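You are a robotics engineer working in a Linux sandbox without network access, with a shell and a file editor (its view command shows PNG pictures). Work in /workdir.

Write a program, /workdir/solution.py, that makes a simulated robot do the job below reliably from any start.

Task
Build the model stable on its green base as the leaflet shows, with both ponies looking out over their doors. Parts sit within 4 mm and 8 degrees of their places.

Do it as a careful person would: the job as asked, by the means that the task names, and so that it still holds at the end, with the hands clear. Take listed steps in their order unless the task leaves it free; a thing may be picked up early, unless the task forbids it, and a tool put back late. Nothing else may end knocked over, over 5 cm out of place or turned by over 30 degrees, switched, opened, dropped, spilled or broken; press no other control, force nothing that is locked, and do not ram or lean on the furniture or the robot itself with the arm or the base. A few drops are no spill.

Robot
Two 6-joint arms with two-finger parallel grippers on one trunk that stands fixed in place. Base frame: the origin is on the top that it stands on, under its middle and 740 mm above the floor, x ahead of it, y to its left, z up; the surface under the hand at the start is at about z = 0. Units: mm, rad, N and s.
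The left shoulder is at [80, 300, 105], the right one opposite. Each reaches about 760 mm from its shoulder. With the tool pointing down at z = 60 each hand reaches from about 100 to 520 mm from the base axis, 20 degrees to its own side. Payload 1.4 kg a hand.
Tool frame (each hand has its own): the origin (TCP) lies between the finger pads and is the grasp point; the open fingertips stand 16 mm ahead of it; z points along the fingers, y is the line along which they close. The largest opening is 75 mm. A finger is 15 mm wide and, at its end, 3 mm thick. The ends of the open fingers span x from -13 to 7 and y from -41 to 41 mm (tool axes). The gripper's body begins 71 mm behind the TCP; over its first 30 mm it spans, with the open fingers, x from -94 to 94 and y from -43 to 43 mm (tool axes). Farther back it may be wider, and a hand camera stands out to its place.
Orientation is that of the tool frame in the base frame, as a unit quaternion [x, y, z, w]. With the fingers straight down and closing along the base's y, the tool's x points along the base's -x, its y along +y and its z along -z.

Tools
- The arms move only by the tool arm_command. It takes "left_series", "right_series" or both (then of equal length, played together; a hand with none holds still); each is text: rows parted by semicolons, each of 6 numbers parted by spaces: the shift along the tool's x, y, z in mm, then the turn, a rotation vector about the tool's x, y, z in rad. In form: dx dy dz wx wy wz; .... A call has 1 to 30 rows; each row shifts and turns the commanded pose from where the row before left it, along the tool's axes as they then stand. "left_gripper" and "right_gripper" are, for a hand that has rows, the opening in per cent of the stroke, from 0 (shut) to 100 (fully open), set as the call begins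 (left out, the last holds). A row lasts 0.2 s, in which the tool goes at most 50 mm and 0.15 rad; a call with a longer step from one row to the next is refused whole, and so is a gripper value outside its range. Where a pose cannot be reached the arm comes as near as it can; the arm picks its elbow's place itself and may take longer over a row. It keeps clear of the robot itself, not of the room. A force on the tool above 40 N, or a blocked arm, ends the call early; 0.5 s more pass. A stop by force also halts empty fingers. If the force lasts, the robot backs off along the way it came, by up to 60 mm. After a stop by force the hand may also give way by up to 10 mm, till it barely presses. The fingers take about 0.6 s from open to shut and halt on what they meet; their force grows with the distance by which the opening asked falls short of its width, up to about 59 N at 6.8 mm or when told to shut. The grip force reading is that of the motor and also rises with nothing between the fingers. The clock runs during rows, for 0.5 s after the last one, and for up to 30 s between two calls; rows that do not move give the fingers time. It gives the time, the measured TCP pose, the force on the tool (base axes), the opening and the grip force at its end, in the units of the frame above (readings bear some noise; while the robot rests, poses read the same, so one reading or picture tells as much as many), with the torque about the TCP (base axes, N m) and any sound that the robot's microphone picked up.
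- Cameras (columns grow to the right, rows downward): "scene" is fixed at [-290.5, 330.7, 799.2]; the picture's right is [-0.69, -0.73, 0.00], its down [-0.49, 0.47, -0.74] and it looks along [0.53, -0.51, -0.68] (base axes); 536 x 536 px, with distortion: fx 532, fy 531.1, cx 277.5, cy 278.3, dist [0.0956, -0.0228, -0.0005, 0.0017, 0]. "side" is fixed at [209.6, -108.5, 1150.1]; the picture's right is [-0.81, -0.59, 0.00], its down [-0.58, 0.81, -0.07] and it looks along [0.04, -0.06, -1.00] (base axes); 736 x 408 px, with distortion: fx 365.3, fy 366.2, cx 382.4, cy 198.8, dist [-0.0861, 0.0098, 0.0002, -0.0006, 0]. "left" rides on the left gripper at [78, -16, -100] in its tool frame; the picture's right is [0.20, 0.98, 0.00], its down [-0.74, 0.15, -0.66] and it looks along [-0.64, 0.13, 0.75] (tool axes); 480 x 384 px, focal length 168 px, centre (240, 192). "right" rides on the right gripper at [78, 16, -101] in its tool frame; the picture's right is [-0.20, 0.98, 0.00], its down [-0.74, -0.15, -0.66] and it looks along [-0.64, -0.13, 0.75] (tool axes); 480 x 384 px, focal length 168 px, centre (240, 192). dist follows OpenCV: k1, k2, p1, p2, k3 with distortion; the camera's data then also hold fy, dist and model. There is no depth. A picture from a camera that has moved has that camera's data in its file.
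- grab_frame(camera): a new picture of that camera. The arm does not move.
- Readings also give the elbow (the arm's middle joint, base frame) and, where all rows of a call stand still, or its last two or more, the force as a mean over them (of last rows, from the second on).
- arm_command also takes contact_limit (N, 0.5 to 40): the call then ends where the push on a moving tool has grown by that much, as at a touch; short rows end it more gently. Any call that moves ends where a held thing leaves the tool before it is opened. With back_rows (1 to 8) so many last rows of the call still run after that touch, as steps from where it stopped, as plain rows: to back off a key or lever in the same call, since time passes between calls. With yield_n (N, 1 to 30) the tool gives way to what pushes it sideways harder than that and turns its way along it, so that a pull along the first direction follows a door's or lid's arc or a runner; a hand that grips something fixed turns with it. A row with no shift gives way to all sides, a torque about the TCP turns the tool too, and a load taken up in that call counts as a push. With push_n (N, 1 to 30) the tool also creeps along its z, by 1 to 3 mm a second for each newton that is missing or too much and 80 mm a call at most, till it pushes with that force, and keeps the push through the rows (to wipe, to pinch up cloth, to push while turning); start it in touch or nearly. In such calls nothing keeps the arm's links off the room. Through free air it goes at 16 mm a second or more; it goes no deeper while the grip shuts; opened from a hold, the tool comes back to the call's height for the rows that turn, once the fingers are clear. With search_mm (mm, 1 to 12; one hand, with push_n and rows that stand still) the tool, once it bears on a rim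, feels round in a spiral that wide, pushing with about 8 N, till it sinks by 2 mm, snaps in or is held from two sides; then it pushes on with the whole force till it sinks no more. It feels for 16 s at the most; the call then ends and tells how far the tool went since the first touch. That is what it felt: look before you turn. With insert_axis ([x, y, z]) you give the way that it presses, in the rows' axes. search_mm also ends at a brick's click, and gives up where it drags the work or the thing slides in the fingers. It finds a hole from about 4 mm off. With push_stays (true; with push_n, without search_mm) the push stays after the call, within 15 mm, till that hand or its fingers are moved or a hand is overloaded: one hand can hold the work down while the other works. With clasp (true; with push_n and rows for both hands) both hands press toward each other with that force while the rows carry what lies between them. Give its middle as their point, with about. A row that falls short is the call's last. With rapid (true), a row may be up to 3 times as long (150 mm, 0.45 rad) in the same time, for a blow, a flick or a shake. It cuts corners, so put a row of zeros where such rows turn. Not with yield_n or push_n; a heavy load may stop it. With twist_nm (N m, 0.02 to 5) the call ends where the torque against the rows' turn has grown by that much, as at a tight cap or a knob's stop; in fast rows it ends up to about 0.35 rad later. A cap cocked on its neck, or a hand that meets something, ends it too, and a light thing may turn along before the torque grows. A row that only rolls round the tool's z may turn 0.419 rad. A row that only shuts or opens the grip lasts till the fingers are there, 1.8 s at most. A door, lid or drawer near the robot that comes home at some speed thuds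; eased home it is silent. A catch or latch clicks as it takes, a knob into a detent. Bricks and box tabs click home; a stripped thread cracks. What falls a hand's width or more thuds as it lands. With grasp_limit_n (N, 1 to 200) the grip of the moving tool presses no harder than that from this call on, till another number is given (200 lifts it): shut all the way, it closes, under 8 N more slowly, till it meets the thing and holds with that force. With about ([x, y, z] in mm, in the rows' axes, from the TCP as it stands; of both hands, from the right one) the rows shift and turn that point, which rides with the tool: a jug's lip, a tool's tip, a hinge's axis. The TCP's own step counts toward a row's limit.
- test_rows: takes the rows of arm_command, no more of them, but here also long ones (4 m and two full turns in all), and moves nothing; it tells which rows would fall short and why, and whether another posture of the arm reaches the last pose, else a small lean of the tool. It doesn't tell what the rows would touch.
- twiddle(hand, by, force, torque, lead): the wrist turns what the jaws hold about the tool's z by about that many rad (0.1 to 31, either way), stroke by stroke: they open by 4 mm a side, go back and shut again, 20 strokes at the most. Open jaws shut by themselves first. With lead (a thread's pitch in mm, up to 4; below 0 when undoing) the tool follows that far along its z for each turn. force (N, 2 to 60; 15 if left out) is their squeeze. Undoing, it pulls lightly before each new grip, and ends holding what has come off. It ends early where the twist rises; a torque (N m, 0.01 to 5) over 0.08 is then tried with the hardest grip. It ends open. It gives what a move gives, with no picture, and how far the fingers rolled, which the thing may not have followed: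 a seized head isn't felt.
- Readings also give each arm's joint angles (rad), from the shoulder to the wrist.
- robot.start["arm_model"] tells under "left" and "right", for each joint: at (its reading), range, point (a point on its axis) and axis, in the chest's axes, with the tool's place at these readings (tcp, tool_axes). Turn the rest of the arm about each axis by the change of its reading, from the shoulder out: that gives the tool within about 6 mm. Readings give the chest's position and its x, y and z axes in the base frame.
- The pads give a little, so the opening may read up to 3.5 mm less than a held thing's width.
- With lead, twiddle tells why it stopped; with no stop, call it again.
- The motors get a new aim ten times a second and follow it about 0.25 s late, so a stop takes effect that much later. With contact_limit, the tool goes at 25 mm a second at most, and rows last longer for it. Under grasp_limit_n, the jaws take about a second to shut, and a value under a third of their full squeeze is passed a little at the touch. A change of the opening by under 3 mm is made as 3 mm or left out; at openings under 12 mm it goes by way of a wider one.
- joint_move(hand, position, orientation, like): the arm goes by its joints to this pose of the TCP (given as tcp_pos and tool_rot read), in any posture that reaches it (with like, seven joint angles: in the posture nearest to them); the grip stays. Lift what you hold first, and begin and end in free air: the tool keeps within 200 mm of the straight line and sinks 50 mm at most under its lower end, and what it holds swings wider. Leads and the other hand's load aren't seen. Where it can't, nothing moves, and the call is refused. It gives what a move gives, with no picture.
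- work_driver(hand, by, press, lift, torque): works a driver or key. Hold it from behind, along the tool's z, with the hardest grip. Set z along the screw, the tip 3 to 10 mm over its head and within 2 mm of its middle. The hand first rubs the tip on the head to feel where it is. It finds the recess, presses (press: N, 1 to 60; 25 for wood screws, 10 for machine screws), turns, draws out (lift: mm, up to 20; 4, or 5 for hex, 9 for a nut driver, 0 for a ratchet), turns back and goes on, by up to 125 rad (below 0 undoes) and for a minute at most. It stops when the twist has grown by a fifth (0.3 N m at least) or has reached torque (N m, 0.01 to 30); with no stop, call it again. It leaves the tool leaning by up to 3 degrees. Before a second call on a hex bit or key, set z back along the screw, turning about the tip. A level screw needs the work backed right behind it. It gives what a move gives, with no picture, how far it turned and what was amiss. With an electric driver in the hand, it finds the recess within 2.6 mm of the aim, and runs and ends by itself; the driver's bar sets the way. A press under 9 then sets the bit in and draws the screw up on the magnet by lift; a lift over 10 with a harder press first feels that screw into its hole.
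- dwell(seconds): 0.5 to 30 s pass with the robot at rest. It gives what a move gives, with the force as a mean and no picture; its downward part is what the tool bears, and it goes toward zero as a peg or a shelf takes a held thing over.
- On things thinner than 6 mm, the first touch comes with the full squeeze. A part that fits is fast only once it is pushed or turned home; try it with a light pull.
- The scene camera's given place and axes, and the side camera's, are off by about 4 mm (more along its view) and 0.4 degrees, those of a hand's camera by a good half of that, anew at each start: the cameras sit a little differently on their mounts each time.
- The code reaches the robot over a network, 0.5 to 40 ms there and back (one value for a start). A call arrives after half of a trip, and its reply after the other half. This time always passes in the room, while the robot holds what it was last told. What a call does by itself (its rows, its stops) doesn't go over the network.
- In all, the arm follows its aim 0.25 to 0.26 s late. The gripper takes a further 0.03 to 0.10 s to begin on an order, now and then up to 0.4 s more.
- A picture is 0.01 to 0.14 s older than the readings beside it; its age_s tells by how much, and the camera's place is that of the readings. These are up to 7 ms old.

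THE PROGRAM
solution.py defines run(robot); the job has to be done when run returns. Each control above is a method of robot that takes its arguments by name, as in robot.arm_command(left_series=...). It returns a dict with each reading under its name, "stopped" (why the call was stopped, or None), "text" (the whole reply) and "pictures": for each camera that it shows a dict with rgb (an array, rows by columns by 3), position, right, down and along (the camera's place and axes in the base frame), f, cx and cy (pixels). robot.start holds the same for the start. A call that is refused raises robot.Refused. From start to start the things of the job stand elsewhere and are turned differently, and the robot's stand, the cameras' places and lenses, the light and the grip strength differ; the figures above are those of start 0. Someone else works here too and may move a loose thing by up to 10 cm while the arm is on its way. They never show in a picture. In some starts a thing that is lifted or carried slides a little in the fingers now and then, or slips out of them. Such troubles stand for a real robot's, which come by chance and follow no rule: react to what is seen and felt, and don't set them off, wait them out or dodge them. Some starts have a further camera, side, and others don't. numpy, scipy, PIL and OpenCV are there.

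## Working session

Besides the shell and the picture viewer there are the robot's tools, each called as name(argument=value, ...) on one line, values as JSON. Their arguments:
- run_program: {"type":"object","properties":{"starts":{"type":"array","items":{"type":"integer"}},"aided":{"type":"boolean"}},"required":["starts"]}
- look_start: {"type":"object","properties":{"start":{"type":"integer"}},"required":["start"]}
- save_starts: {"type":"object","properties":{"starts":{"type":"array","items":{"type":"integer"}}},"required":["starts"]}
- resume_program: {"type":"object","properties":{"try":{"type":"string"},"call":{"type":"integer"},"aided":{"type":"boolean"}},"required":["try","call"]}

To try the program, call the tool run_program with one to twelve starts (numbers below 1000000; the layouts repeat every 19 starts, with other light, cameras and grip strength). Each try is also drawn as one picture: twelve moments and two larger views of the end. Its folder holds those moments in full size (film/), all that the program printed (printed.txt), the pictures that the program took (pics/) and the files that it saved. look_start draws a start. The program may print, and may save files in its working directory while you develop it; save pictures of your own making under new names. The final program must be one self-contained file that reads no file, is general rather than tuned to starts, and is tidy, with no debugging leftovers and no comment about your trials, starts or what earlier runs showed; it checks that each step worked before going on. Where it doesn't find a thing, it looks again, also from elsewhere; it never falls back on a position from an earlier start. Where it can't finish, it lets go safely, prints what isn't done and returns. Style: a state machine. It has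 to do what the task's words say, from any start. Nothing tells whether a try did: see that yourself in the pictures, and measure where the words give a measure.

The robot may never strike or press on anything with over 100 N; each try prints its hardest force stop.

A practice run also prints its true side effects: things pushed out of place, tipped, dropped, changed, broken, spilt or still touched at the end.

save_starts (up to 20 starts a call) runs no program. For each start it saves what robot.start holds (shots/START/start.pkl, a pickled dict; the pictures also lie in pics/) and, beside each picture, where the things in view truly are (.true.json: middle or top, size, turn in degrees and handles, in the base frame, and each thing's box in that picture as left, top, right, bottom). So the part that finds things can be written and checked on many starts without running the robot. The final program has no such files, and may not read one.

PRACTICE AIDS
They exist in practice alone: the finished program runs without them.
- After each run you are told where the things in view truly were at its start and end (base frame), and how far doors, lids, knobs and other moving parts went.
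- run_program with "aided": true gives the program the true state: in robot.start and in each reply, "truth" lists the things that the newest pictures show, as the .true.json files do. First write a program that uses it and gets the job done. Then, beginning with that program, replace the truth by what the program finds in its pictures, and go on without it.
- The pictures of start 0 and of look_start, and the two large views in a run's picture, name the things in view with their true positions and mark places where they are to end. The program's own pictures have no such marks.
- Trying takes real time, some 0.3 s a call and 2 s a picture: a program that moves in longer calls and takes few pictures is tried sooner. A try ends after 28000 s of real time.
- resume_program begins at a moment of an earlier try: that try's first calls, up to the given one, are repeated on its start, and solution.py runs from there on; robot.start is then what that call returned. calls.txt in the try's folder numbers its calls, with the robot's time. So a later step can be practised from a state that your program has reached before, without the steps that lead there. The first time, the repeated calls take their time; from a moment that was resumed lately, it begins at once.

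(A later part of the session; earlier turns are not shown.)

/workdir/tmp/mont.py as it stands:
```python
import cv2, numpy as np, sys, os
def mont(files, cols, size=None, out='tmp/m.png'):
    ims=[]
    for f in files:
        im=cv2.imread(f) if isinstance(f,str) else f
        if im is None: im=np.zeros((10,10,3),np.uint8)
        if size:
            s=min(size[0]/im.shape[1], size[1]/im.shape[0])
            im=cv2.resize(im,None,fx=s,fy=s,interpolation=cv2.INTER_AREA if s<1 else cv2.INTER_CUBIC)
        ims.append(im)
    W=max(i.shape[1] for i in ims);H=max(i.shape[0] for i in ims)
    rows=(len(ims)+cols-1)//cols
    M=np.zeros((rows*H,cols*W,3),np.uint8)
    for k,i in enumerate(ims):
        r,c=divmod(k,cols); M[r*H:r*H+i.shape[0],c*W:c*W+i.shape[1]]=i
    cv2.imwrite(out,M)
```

```bash
cd /workdir; cat > dev/k.py <<'E'
import numpy as np, cv2
from scipy.spatial.transform import Rotation as Rt
SIDE={'left':1.0,'right':-1.0}
def rot(v): return cv2.Rodrigues(np.asarray(v,float).reshape(3,1))[0]
def rotvec(R): return Rt.from_matrix(R).as_rotvec()
def pose(R=np.eye(3),p=(0,0,0)):
    T=np.eye(4);T[:3,:3]=R;T[:3,3]=p;return T
def inv(T): return pose(T[:3,:3].T,-T[:3,:3].T@T[:3,3])
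def Rx(a): c,s=np.cos(a),np.sin(a); return np.array([[1,0,0],[0,c,-s],[0,s,c]])
def Ry(a): c,s=np.cos(a),np.sin(a); return np.array([[c,0,s],[0,1,0],[-s,0,c]])
def Rz(a): c,s=np.cos(a),np.sin(a); return np.array([[c,-s,0],[s,c,0],[0,0,1]])
def apply(T,P): return np.asarray(P)@T[:3,:3].T+T[:3,3]
def joints(r,h):
    q=r[h+'_joint angles'];s=-SIDE[h]
    return np.array([s*q[0],q[1],q[3],q[4],s*(q[5]-np.pi/2),s*q[6]])
def limits(h):
    lo=np.array([-2.583,-1.5359,0.035,-1.5359,-1.5359,-2.0595]);hi=np.array([3.019,2.0595,3.054,1.5359,1.5359,2.0595])
    if h=='left': lo[0],hi[0]=-3.019,2.583
    return lo,hi
def frames(h,q):
    T1=pose(Rz(q[0]),(60,300*SIDE[h],105))
    T2=T1@pose(Ry(q[1]),(20,0,0))
    T3=T2@pose(Ry(q[2]),(0,0,264))
    T4=T3@pose(Ry(q[3]),(-60,0,245))
    T5=T4@pose(Rx(q[4]),(0,0,74))
    T6=T5@pose(Rz(q[5]))
    return T1,T2,T3,T4,T5,T6@pose(p=(44,0,166.3))
def fk(h,q): return frames(h,q)[5]
def ik(h,T):
    R=T[:3,:3];W=T[:3,3]-R@np.array([44,0,166.3])-np.array([60,300*SIDE[h],105])
    a=np.arctan2(W[1],W[0]);M=Rz(-a)@R
    q5=-np.arcsin(np.clip(M[1,2],-1,1));pitch=np.arctan2(M[0,2],M[2,2])%(2*np.pi);q6=np.arctan2(M[1,0],M[1,1])
    r=np.hypot(W[0],W[1])-20-74*np.sin(pitch);z=W[2]-74*np.cos(pitch)
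    L1,L2=264,np.hypot(60,245);d=np.hypot(r,z)
    c=(d*d-L1*L1-L2*L2)/(2*L1*L2)
    if abs(c)>1: return None
    e=np.arccos(c);q2=np.arctan2(r,z)-np.arctan2(L2*np.sin(e),L1+L2*c);q3=e+np.arctan2(60,245)
    return np.array([a,q2,q3,pitch-q2-q3,q5,q6])
def margin(h,q):
    if q is None: return -1
    lo,hi=limits(h);return min((q-lo).min(),(hi-q).min(),q[2]-0.24-0.2)
def tcp(r,h): return pose(Rt.from_quat(r[h+'_tool_rot']).as_matrix(),r[h+'_tcp_pos'])
def cam_pose(p): 
    R=np.array([p['right'],p['down'],p['along']],float).T
    u,_,v=np.linalg.svd(R); return pose(u@v,p['position'])
def mount(h):
    s=SIDE[h]
    return cam_pose(dict(right=[.203*s,.979,0],down=[-.738,.153*s,-.657],along=[-.643,.133*s,.754],position=[78,-16*s,-100.5]))
def down_pose(p,yaw=0,tilt=0,lean=0):
    return pose(Rz(yaw)@Ry(np.pi-tilt)@Rx(lean),p)
def rows_for(C,path):
    rows=[]
    for T in path:
        D=inv(C)@T;w=rotvec(D[:3,:3]);rows.append(np.r_[D[:3,3],w]);C=T
    return rows
def fmt(rows): return ';'.join(' '.join('%.3f'%v for v in r[:3])+' '+' '.join('%.5f'%v for v in r[3:]) for r in rows)
def joint_path(h,q0,q1,mm=40,rad=.12):
    n=1
    while True:
        P=[fk(h,q0+(q1-q0)*k/n) for k in range(n+1)]
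        R=np.array(rows_for(P[0],P[1:]))
        m=max(np.linalg.norm(R[:,:3],axis=1).max()/mm,np.linalg.norm(R[:,3:],axis=1).max()/rad)
        if m<=1: return P[1:]
        n=int(np.ceil(n*m+1e-6))
def line_path(A,B,mm=40,rad=.12):
    w=rotvec(A[:3,:3].T@B[:3,:3]);d=B[:3,3]-A[:3,3]
    n=max(1,int(np.ceil(max(np.linalg.norm(d)/mm,np.linalg.norm(w)/rad))))
    return [pose(A[:3,:3]@rot(w*k/n),A[:3,3]+d*k/n) for k in range(1,n+1)]
E
cat > tmp/k1.py <<'E'
import sys; sys.path.insert(0,'dev')
from k import *
import pickle
np.set_printoptions(precision=3,suppress=True,linewidth=150)
for s in (0,5,18):
  d=pickle.load(open(f'shots/{s}/start.pkl','rb'))
  for h in('left','right'):
    q=joints(d,h);T=tcp(d,h);print(q,ik(h,T),fk(h,q)[:3,3]-T[:3,3])
h='right'
for tilt in (0,10,20,30,45):
  out=[]
  for r in range(100,650,50):
    zs=[z for z in range(0,500,2) if margin(h,ik(h,down_pose((60+r,-300,z),0,np.radians(tilt))))>0.02]
    out.append((r,min(zs) if zs else None,max(zs) if zs else None))
  print(tilt,out)
print('tangential')
for tilt in (0,-10,-20,-30,-45,10,20,30,45):
  out=[]
  for r in range(100,650,50):
    zs=[z for z in range(0,500,2) if margin(h,ik(h,down_pose((60+r,-300,z),np.pi/2,np.radians(tilt))))>0.02]
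    out.append((r,min(zs) if zs else None,max(zs) if zs else None))
  print(tilt,out)
E
python3 tmp/k1.py
```

```text
[-0.009  0.44   1.286  1.421  0.012 -0.012] [-0.008  0.44   1.285  1.422  0.012 -0.012] [ 0.046 -0.236 -0.18 ]
[ 0.009  0.445  1.288  1.426 -0.012  0.007] [ 0.008  0.444  1.288  1.426 -0.012  0.006] [-0.094  0.302 -0.347]
[ 1.365  0.283  1.534  1.328 -0.002  1.361] [ 1.365  0.283  1.536  1.327 -0.003  1.361] [0.269 0.252 0.505]
[ 0.009  0.454  1.286  1.422 -0.009  0.009] [ 0.009  0.455  1.285  1.424 -0.008  0.009] [ 0.163  0.105 -0.1  ]
[ 1.377  0.024  1.801  1.325 -0.01   1.368] [ 1.377  0.025  1.801  1.325 -0.01   1.369] [ 0.095 -0.012  0.416]
[ 0.009  0.45   1.264  1.452 -0.011  0.009] [ 0.008  0.451  1.265  1.452 -0.01   0.01 ] [0.103 0.416 0.398]
0 [(100, 0, 144), (150, 0, 164), (200, 0, 174), (250, 0, 172), (300, 0, 162), (350, 0, 142), (400, 0, 106), (450, 0, 46), (500, None, None), (550, None, None), (600, None, None)]
10 [(100, 0, 162), (150, 0, 190), (200, 0, 206), (250, 0, 212), (300, 0, 208), (350, 0, 194), (400, 0, 168), (450, 0, 126), (500, 0, 36), (550, None, None), (600, None, None)]
20 [(100, 0, 186), (150, 0, 222), (200, 0, 244), (250, 0, 254), (300, 0, 254), (350, 0, 246), (400, 0, 226), (450, 0, 192), (500, 0, 128), (550, 0, 18), (600, None, None)]
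30 [(100, 0, 218), (150, 0, 260), (200, 0, 284), (250, 0, 298), (300, 0, 302), (350, 0, 296), (400, 0, 280), (450, 0, 250), (500, 0, 198), (550, 0, 124), (600, None, None)]
45 [(100, 66, 282), (150, 0, 328), (200, 0, 354), (250, 0, 370), (300, 0, 376), (350, 0, 370), (400, 0, 356), (450, 0, 326), (500, 0, 286), (550, 0, 236), (600, 0, 164)]
tangential
0 [(100, 0, 122), (150, 0, 150), (200, 0, 166), (250, 0, 174), (300, 0, 172), (350, 0, 160), (400, 0, 138), (450, 0, 100), (500, 0, 32), (550, None, None), (600, None, None)]
-10 [(100, 0, 118), (150, 0, 146), (200, 0, 164), (250, 0, 172), (300, 0, 170), (350, 0, 160), (400, 0, 136), (450, 0, 98), (500, 0, 28), (550, None, None), (600, None, None)]
-20 [(100, 0, 114), (150, 0, 140), (200, 0, 158), (250, 0, 166), (300, 0, 166), (350, 0, 156), (400, 0, 134), (450, 0, 94), (500, 0, 18), (550, None, None), (600, None, None)]
-30 [(100, 0, 108), (150, 0, 130), (200, 0, 148), (250, 0, 158), (300, 0, 158), (350, 0, 148), (400, 0, 126), (450, 0, 84), (500, None, None), (550, None, None), (600, None, None)]
-45 [(100, 0, 102), (150, 0, 116), (200, 0, 130), (250, 0, 136), (300, 0, 136), (350, 0, 126), (400, 0, 102), (450, 0, 54), (500, None, None), (550, None, None), (600, None, None)]
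10 [(100, 0, 116), (150, 0, 146), (200, 0, 164), (250, 0, 170), (300, 0, 170), (350, 0, 158), (400, 0, 136), (450, 0, 98), (500, 0, 32), (550, None, None), (600, None, None)]
20 [(100, 0, 98), (150, 0, 134), (200, 0, 154), (250, 0, 164), (300, 0, 162), (350, 0, 152), (400, 0, 130), (450, 0, 92), (500, 0, 28), (550, None, None), (600, None, None)]
30 [(100, None, None), (150, 0, 114), (200, 0, 138), (250, 0, 150), (300, 0, 150), (350, 0, 142), (400, 0, 120), (450, 0, 84), (500, 0, 16), (550, None, None), (600, None, None)]
45 [(100, None, None), (150, None, None), (200, None, None), (250, 0, 116), (300, 0, 120), (350, 0, 112), (400, 0, 92), (450, 0, 54), (500, None, None), (550, None, None), (600, None, None)]
```

```bash
cd /workdir; cat > dev/x.py <<'E'
import pickle, time
from k import *
class X:
    def __init__(s,robot):
        s.robot=robot;s.r=robot.start;s.C={h:tcp(s.r,h) for h in SIDE};s.log=[]
    def send(s,h,path,**kw):
        rows=rows_for(s.C[h],path)
        for i in range(0,len(rows),30):
            s.r=s.robot.arm_command(**{h+'_series':fmt(rows[i:i+30])},**kw)
            if s.r['stopped'] or 'out of reach' in s.r['text']:
                print('STOP',s.r['stopped'],[l for l in s.r['text'].split('\n') if 'reach' in l]);s.C[h]=tcp(s.r,h);return False
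        s.C[h]=path[-1];return True
    def jgo(s,h,T,**kw):
        return s.send(h,joint_path(h,ik(h,s.C[h]),ik(h,T))+[T],**kw)
    def lgo(s,h,T,mm=40,**kw):
        return s.send(h,line_path(s.C[h],T,mm)+[T],**kw)
    def snap(s,h,tag='',cam=None):
        p=s.robot.grab_frame(camera=cam or h)['pictures'][cam or h]
        s.log.append(dict(h=h,cam=cam or h,tag=tag,pic=p,r={k:v for k,v in s.r.items() if k not in('pictures',)},C=s.C[h].copy()))
        E=inv(s.C[h])@tcp(s.r,h)
        print(len(s.log)-1,tag,h,np.round(s.C[h][:3,3]),np.round(tcp(s.r,h)[:3,3]-s.C[h][:3,3],1),np.round(np.degrees(rotvec(E[:3,:3])),2),s.r[h+'_wrist_force'])
    def save(s): pickle.dump(s.log,open('log.pkl','wb'))
E
cat > solution.py <<'E'
import sys; sys.path.insert(0,'/workdir/dev')
from x import *
D=np.radians
def run(robot):
    x=X(robot)
    def v(h,p,yaw=0,tilt=0,lean=0,tag='',**kw):
        T=down_pose(p,D(yaw),D(tilt),D(lean))
        if margin(h,ik(h,T))<0.01: print('skip',p,yaw,tilt);return
        x.jgo(h,T,**kw);x.snap(h,tag)
    h='right'
    v(h,(380,-300,200),0,20,tag='base')
    v(h,(330,-212,200),10,15,tag='base')
    v(h,(300,-212,165),0,0,tag='base')
    v(h,(330,-212,140),0,0,tag='base')
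    v(h,(330,-212,100),0,0,tag='base')
    v(h,(260,-212,100),0,0,tag='base')
    v(h,(260,-212,100),80,0,tag='base')
    v(h,(260,-212,100),-80,0,tag='base')
    v(h,(260,-260,60),-80,0,tag='base')
    v(h,(260,-260,45),0,0,tag='base')
    v(h,(300,-230,45),0,0,tag='base')
    v(h,(370,-260,45),0,0,tag='base')
    v(h,(370,-200,45),0,0,tag='base')
    v(h,(220,-200,45),0,0,tag='base')
    v(h,(220,-220,150),0,0,tag='base')
    v(h,(430,-200,170),10,30,tag='leaf')
    v(h,(480,-200,150),0,45,tag='leaf')
    v(h,(400,-200,220),20,30,tag='leaf')
    v(h,(420,-100,170),30,20,tag='vane')
    v(h,(400,-160,120),50,10,tag='vane')
    v(h,(400,-200,200),0,20,tag='')
    v(h,(400,-450,200),-20,20,tag='roof')
    v(h,(430,-520,160),-30,20,tag='roof')
    v(h,(300,-550,160),-45,5,tag='roof')
    v(h,(200,-600,150),-60,0,tag='pony')
    v(h,(100,-620,130),-90,0,tag='pony')
    v(h,(100,-620,130),-10,0,tag='pony')
    v(h,(200,-450,130),-60,0,tag='pony')
    v(h,(200,-450,130),-130,0,tag='pony')
    h='left'
    v(h,(380,300,200),0,20,tag='')
    v(h,(330,180,200),-30,15,tag='walls')
    v(h,(290,100,160),-60,0,tag='walls')
    v(h,(290,100,150),-9,0,tag='walls')
    v(h,(270,20,160),-9,10,tag='walls')
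    v(h,(250,-20,160),-90,10,tag='walls')
    v(h,(260,200,160),-99,0,tag='walls')
    v(h,(440,130,170),-20,20,tag='posts')
    v(h,(450,147,150),0,20,tag='posts')
    v(h,(440,147,150),-80,20,tag='posts')
    v(h,(450,50,150),-30,20,tag='posts')
    x.save()
E
```

```text
(no output)
```

run_program(starts=[0])

```text
start 0: the program ran to its end; ended at 78 s after 80 calls; force stops 0; side effects: none; picture: runs/003_start0/film.png
truly, at the start (base frame, mm): stable base middle [253.0, -212.0, 8.0], turned 2.0 degrees; grooved post middle [440.0, 147.0, 64.0], turned -87.0 degrees; grooved post middle [443.0, 100.0, 64.0], turned -87.0 degrees; grooved post middle [446.0, 52.0, 64.0], turned -87.0 degrees; grooved post middle [448.0, 4.0, 64.0], turned -87.0 degrees; grooved post middle [451.0, -44.0, 64.0], turned -87.0 degrees; grooved post middle [454.0, -92.0, 64.0], turned -87.0 degrees; red wall middle [263.0, 182.0, 55.0], turned -9.0 degrees; red wall middle [257.0, 143.0, 55.0], turned -9.0 degrees; red wall middle [250.0, 105.0, 55.0], turned -9.0 degrees; red wall middle [244.0, 66.0, 55.0], turned -9.0 degrees; stall divider middle [238.0, 28.0, 55.0], turned -9.0 degrees; green half door middle [231.0, -11.0, 33.0], turned -9.0 degrees; green half door middle [225.0, -49.0, 33.0], turned -9.0 degrees; brown pony middle [75.0, -598.0, 39.0], turned 6.0 degrees; grey pony middle [120.0, -403.0, 39.0], turned 29.0 degrees
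truly, at the end (base frame, mm): stable base middle [253.0, -212.0, 8.0], turned 2.0 degrees; grooved post middle [440.0, 147.0, 64.0], turned -87.0 degrees; grooved post middle [443.0, 100.0, 64.0], turned -87.0 degrees; grooved post middle [446.0, 52.0, 64.0], turned -87.0 degrees; grooved post middle [448.0, 4.0, 64.0], turned -87.0 degrees; grooved post middle [451.0, -44.0, 64.0], turned -87.0 degrees; grooved post middle [454.0, -92.0, 64.0], turned -87.0 degrees; red wall middle [263.0, 182.0, 55.0], turned -9.0 degrees; red wall middle [257.0, 143.0, 55.0], turned -9.0 degrees; red wall middle [250.0, 105.0, 55.0], turned -9.0 degrees; red wall middle [244.0, 66.0, 55.0], turned -9.0 degrees; stall divider middle [238.0, 28.0, 55.0], turned -9.0 degrees; green half door middle [231.0, -11.0, 33.0], turned -9.0 degrees; green half door middle [225.0, -49.0, 33.0], turned -9.0 degrees; brown pony middle [75.0, -598.0, 39.0], turned 6.0 degrees; grey pony middle [120.0, -403.0, 39.0], turned 29.0 degrees
e right [ 370. -260.   45.] [ 1.8  1.8 -1.5] [ 0.11 -0.8   0.23] [-2.2, 0.3, 0.1]
12 base right [ 370. -200.   45.] [ 2.5 -1.5  0. ] [-0.23 -0.8  -0.23] [-1.4, 0.5, 0.3]
13 base right [ 220. -200.   45.] [ 0.9 -1.1  0.4] [ 0.23  0.69 -0.11] [1.5, -0.7, -0.1]
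14 base right [ 220. -220.  150.] [-0.2  2.6 -3.5] [0.11 0.46 0.34] [0.2, -0.2, -0.4]
15 leaf right [ 430. -200.  170.] [-5.8  2.9 -1.4] [-0.42  1.02  0.28] [-1.0, -1.2, -1.2]
16 leaf right [ 480. -200.  150.] [ 0.7 -0.7 -4.3] [-0.22  1.1  -0.53] [2.7, 0.4, 1.0]
17 leaf right [ 400. -200.  220.] [ 1.8  0.5 -9.6] [0.5  0.67 0.1 ] [-0.6, 0.3, 0.0]
18 vane right [ 420. -100.  170.] [-1.3  0.3  2.3] [-0.42 -0.86 -0.23] [-3.5, -2.0, -2.5]
19 vane right [ 400. -160.  120.] [ 2.7  2.4 -3.8] [0.5  0.6  0.37] [1.8, 2.0, 1.5]
20  right [ 400. -200.  200.] [ 1.8  2.9 -8.7] [-0.5   1.11 -0.84] [-0.5, 0.4, -1.1]
21 roof right [ 400. -450.  200.] [-1.1 -0.5  1.3] [ 0.34 -0.18  0.19] [-3.6, 1.5, -2.8]
22 roof right [ 430. -520.  160.] [-2.9  3.6  1.9] [-0.29  0.61 -0.55] [-2.1, 1.1, -1.4]
23 roof right [ 300. -550.  160.] [ 6.2 -1.6 -2.8] [-0.34 -0.32 -0.02] [1.7, -2.3, 0.8]
24 pony right [ 200. -600.  150.] [ 3.5 -2.7  4.5] [-0.15 -1.63  0.57] [0.0, 0.5, 0.1]
25 pony right [ 100. -620.  130.] [ 1.9  2.7 -2.2] [ 0.16  0.97 -0.65] [0.3, -1.9, -0.6]
26 pony right [ 100. -620.  130.] [-0.8  0.6 -2.2] [-0.88  0.42  1.02] [-0.7, -2.3, 0.1]
27 pony right [ 200. -450.  130.] [-0.4  1.1  0.4] [-0.11  0.73 -0.1 ] [-0.5, -1.0, -0.2]
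28 pony right [ 200. -450.  130.] [ 3.1 -2.1 -0.2] [-0.3   0.11 -0.93] [0.6, -1.3, 0.4]
29  left [380. 300. 200.] [-0.1 -1.8 -1.1] [ 0.5   0.77 -0.44] [1.0, -0.6, 1.0]
30 walls left [330. 180. 200.] [ 5.3 -0.9 -1.8] [-0.61 -0.44 -0.33] [0.5, -0.3, -0.1]
31 walls left [290. 100. 160.] [-0.7 -1.5 -0.3] [ 0.13 -0.47 -0.51] [-2.6, 2.4, -1.8]
32 walls left [290. 100. 150.] [-2.1 -0.2 -1.1] [-0.04  0.92  0.87] [0.3, -1.1, 0.9]
33 walls left [270.  20. 160.] [-3.3  3.6  0.1] [0.   0.92 0.32] [-1.5, 0.6, -0.2]
34 walls left [250. -20. 160.] [3.6 2.1 1.3] [-0.94  0.02 -0.49] [-0.3, 1.2, -0.2]
35 walls left [260. 200. 160.] [ 3.1 -5.3 -1.4] [-0.31 -0.87 -0.24] [0.9, -0.7, 1.8]
36 posts left [440. 130. 170.] [-3.8 -0.5  2.2] [0.35 0.19 0.53] [-2.5, 1.8, -1.4]
37 posts left [450. 147. 150.] [-2.6 -1.7  7.4] [ 0.59 -0.28  0.71] [0.9, -0.7, 1.7]
38 posts left [440. 147. 150.] [ 2.1 -0.6  1.4] [-0.91  0.13 -0.14] [-1.0, 0.1, -0.7]
39 posts left [450.  50. 150.] [-1.8  2.7  3.3] [0.62 0.4  0.14] [-1.5, 0.9, -0.5]
```

```bash
cd /workdir; cat > tmp/show.py <<'E'
import sys,pickle,cv2,numpy as np
sys.path.insert(0,'/workdir/tmp')
from mont import mont
run=sys.argv[1];idx=[int(a) for a in sys.argv[2].split(',')];cols=int(sys.argv[3]);sc=float(sys.argv[4]);hh=int(sys.argv[5]) if len(sys.argv)>5 else 384
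import glob
L=pickle.load(open(glob.glob(f'runs/{run}*/log.pkl')[0],'rb'))
ims=[]
for i in idx:
    im=cv2.resize(L[i]['pic']['rgb'][:hh,:,::-1],None,fx=sc,fy=sc,interpolation=cv2.INTER_CUBIC)
    cv2.putText(im,str(i),(5,20),0,.7,(255,0,255),2);ims.append(im)
mont(ims,cols)
E
python3 tmp/show.py 003 0,1,2,4,6,7,9,10,11,12,13,14 3 1.2 290
```

```text
(no output)
```

View /workdir/tmp/m.png

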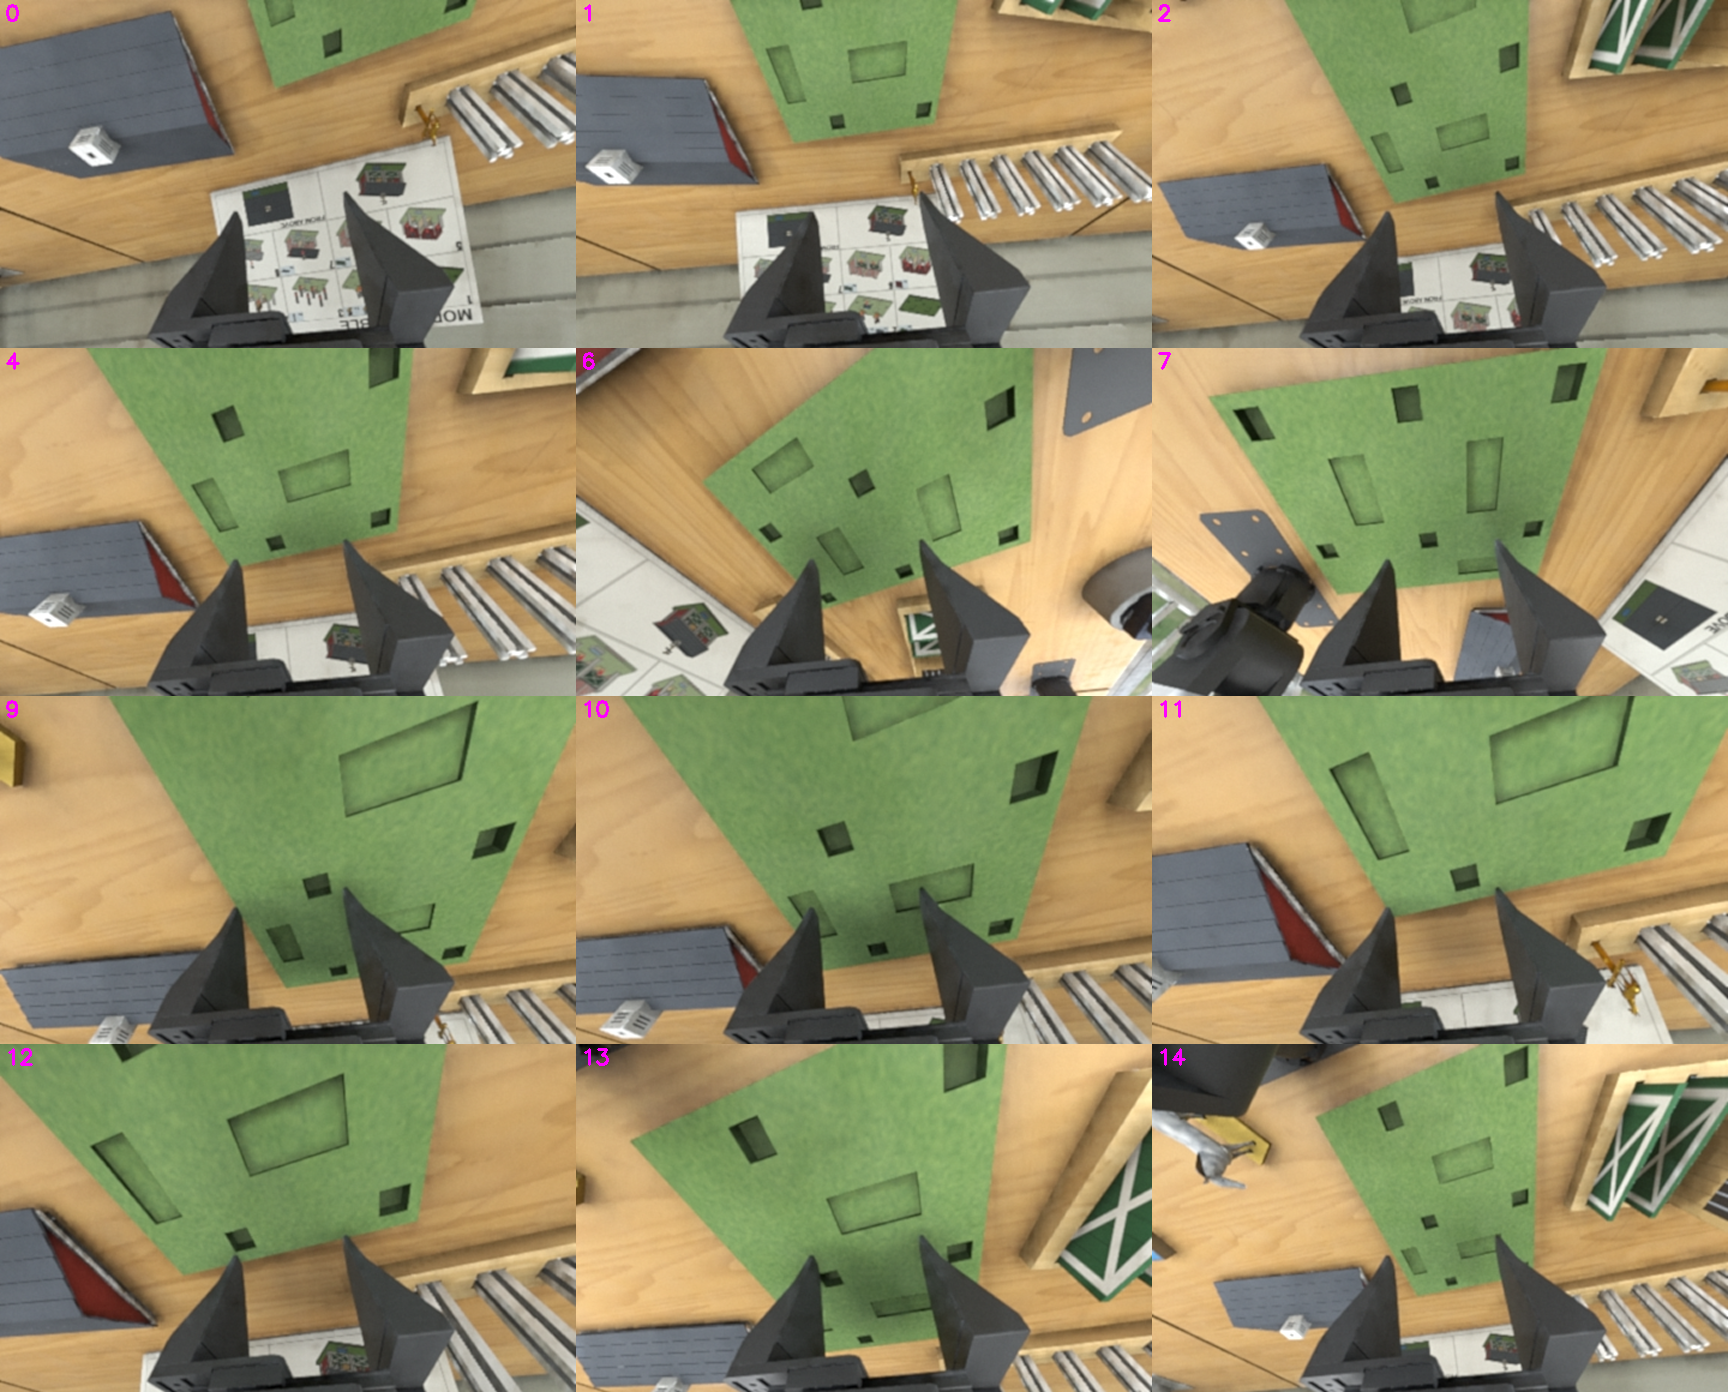

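```bash
cd /workdir; python3 tmp/show.py 003 19,22,23,25,26,28,31,32,33,34,35,37 3 1.25 290
```

```text
(no output)
```

View /workdir/tmp/m.png

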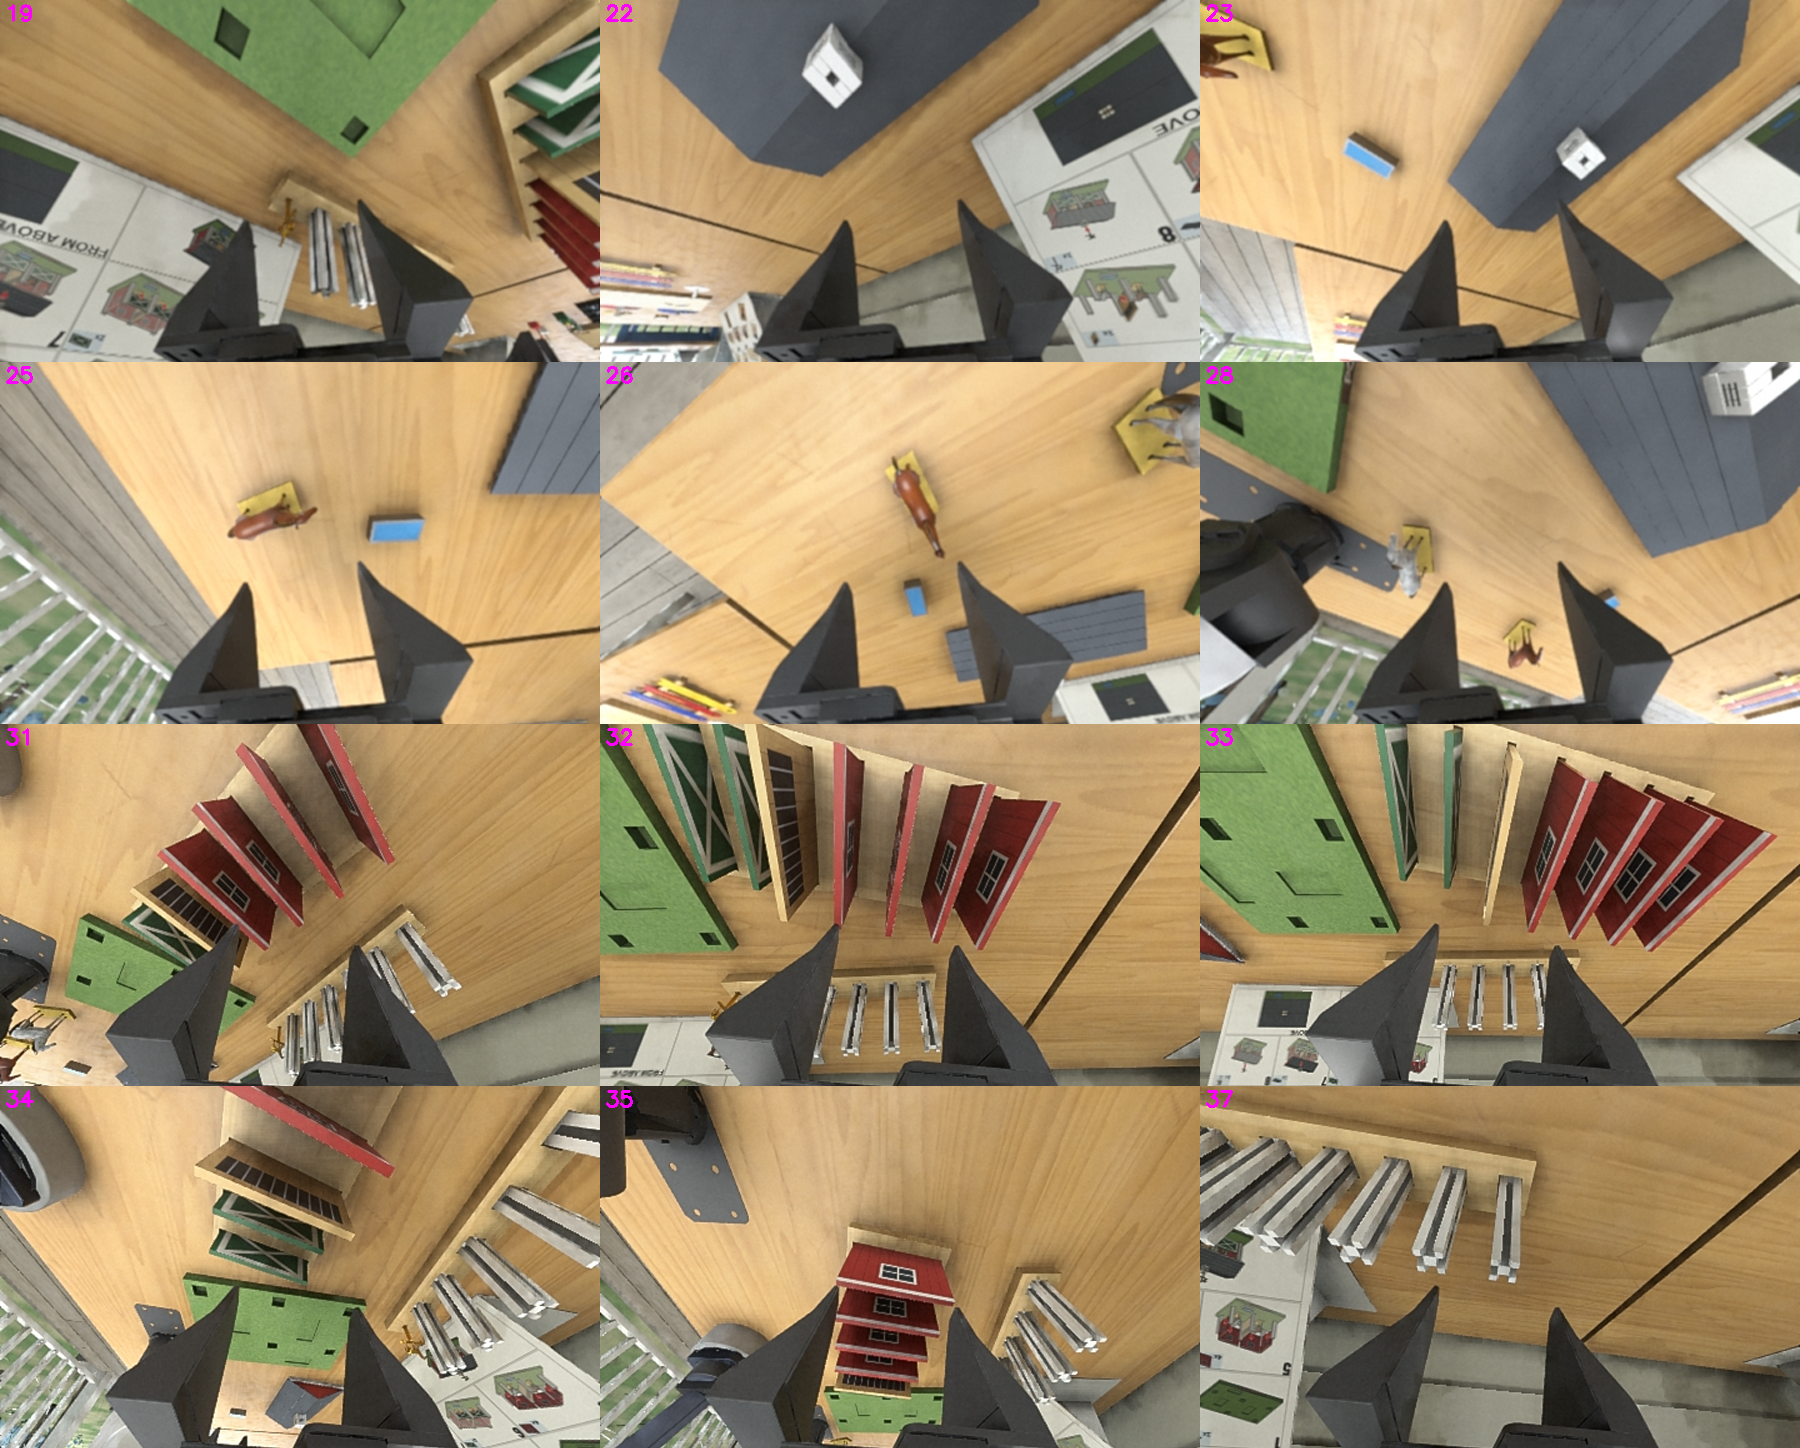

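```bash
cd /workdir; cat > tmp/zoom.py <<'E'
import sys,pickle,cv2,numpy as np,glob
sys.path.insert(0,'/workdir/tmp')
from mont import mont
# usage: zoom.py run cols scale i:x:y:w:h ...
run=sys.argv[1];cols=int(sys.argv[2]);sc=int(sys.argv[3])
L=pickle.load(open(glob.glob(f'runs/{run}*/log.pkl')[0],'rb'))
ims=[]
for a in sys.argv[4:]:
    i,x,y,w,h=map(int,a.split(':'))
    im=cv2.resize(L[i]['pic']['rgb'][y:y+h,x:x+w,::-1],None,fx=sc,fy=sc,interpolation=cv2.INTER_CUBIC)
    for u in range((x+9)//10*10,x+w,10):
        cv2.line(im,(int((u-x+.5)*sc),0),(int((u-x+.5)*sc),6),(255,0,255),1)
        if u%20==0: cv2.putText(im,str(u),(int((u-x+.5)*sc)-12,18),0,.4,(255,0,255),1)
    for u in range((y+9)//10*10,y+h,10):
        cv2.line(im,(0,int((u-y+.5)*sc)),(6,int((u-y+.5)*sc)),(255,0,255),1)
        if u%20==0: cv2.putText(im,str(u),(8,int((u-y+.5)*sc)+4),0,.4,(255,0,255),1)
    cv2.putText(im,'#%d'%i,(im.shape[1]-50,im.shape[0]-8),0,.6,(255,255,0),2);ims.append(im)
mont(ims,cols)
E
python3 tmp/zoom.py 003 2 6 37:130:40:150:120 34:330:50:150:120 11:340:180:140:110 32:120:10:150:120
```

```text
(no output)
```

View /workdir/tmp/m.png

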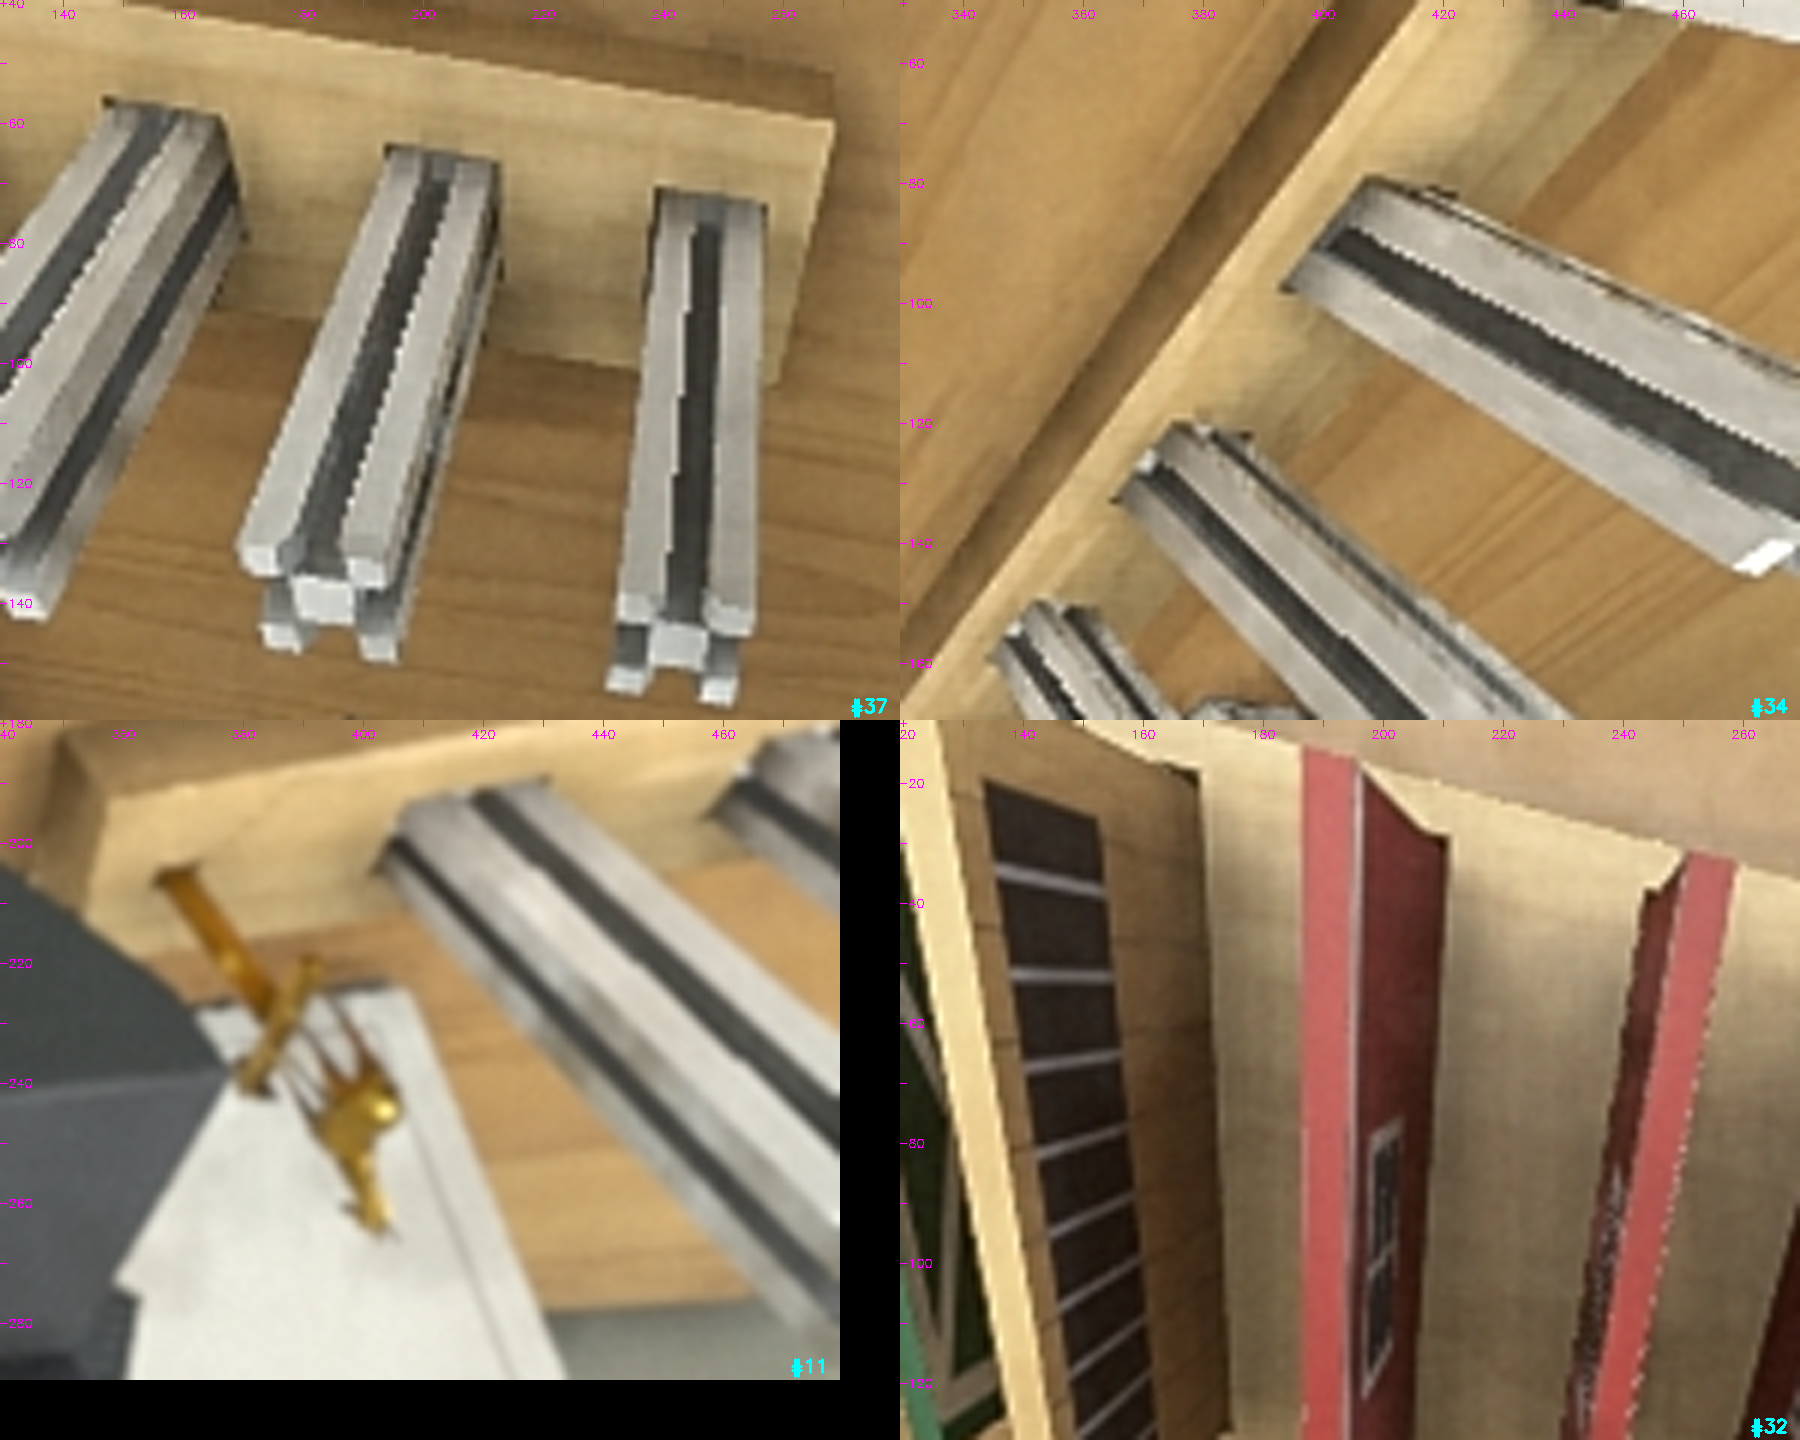

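```bash
cd /workdir; cat > tmp/rect.py <<'E'
import sys; sys.path.insert(0,'dev'); sys.path.insert(0,'tmp')
from k import *
from mont import mont
import pickle
L=pickle.load(open('runs/003_start0/log.pkl','rb'))
p=L[7]['pic']
# homography from 4 picked corners for a first look at the layout
g=p['rgb'].astype(float); 
def rect(p,z=16,c=(253,-212),s=2.0,half=(170,130)):
    T=inv(cam_pose(p))
    X,Y=np.meshgrid(np.arange(-half[0],half[0],1/s),-np.arange(-half[1],half[1],1/s))
    P=apply(T@pose(Rz(np.radians(2)),(c[0],c[1],z)),np.stack([X,Y,0*X],-1))
    u=P[...,0]/P[...,2]*p['f']+p['cx']-.5;v=P[...,1]/P[...,2]*p['f']+p['cy']-.5
    im=cv2.remap(p['rgb'][...,::-1].copy(),u.astype('f4'),v.astype('f4'),cv2.INTER_CUBIC)
    cv2.rectangle(im,(int((half[0]-130)*s),int((half[1]-97)*s)),(int((half[0]+130)*s),int((half[1]+97)*s)),(255,0,255),1)
    return im
mont([rect(L[i]['pic']) for i in (7,14,6,2)],2)
E
python3 tmp/rect.py
```

```text
(no output)
```

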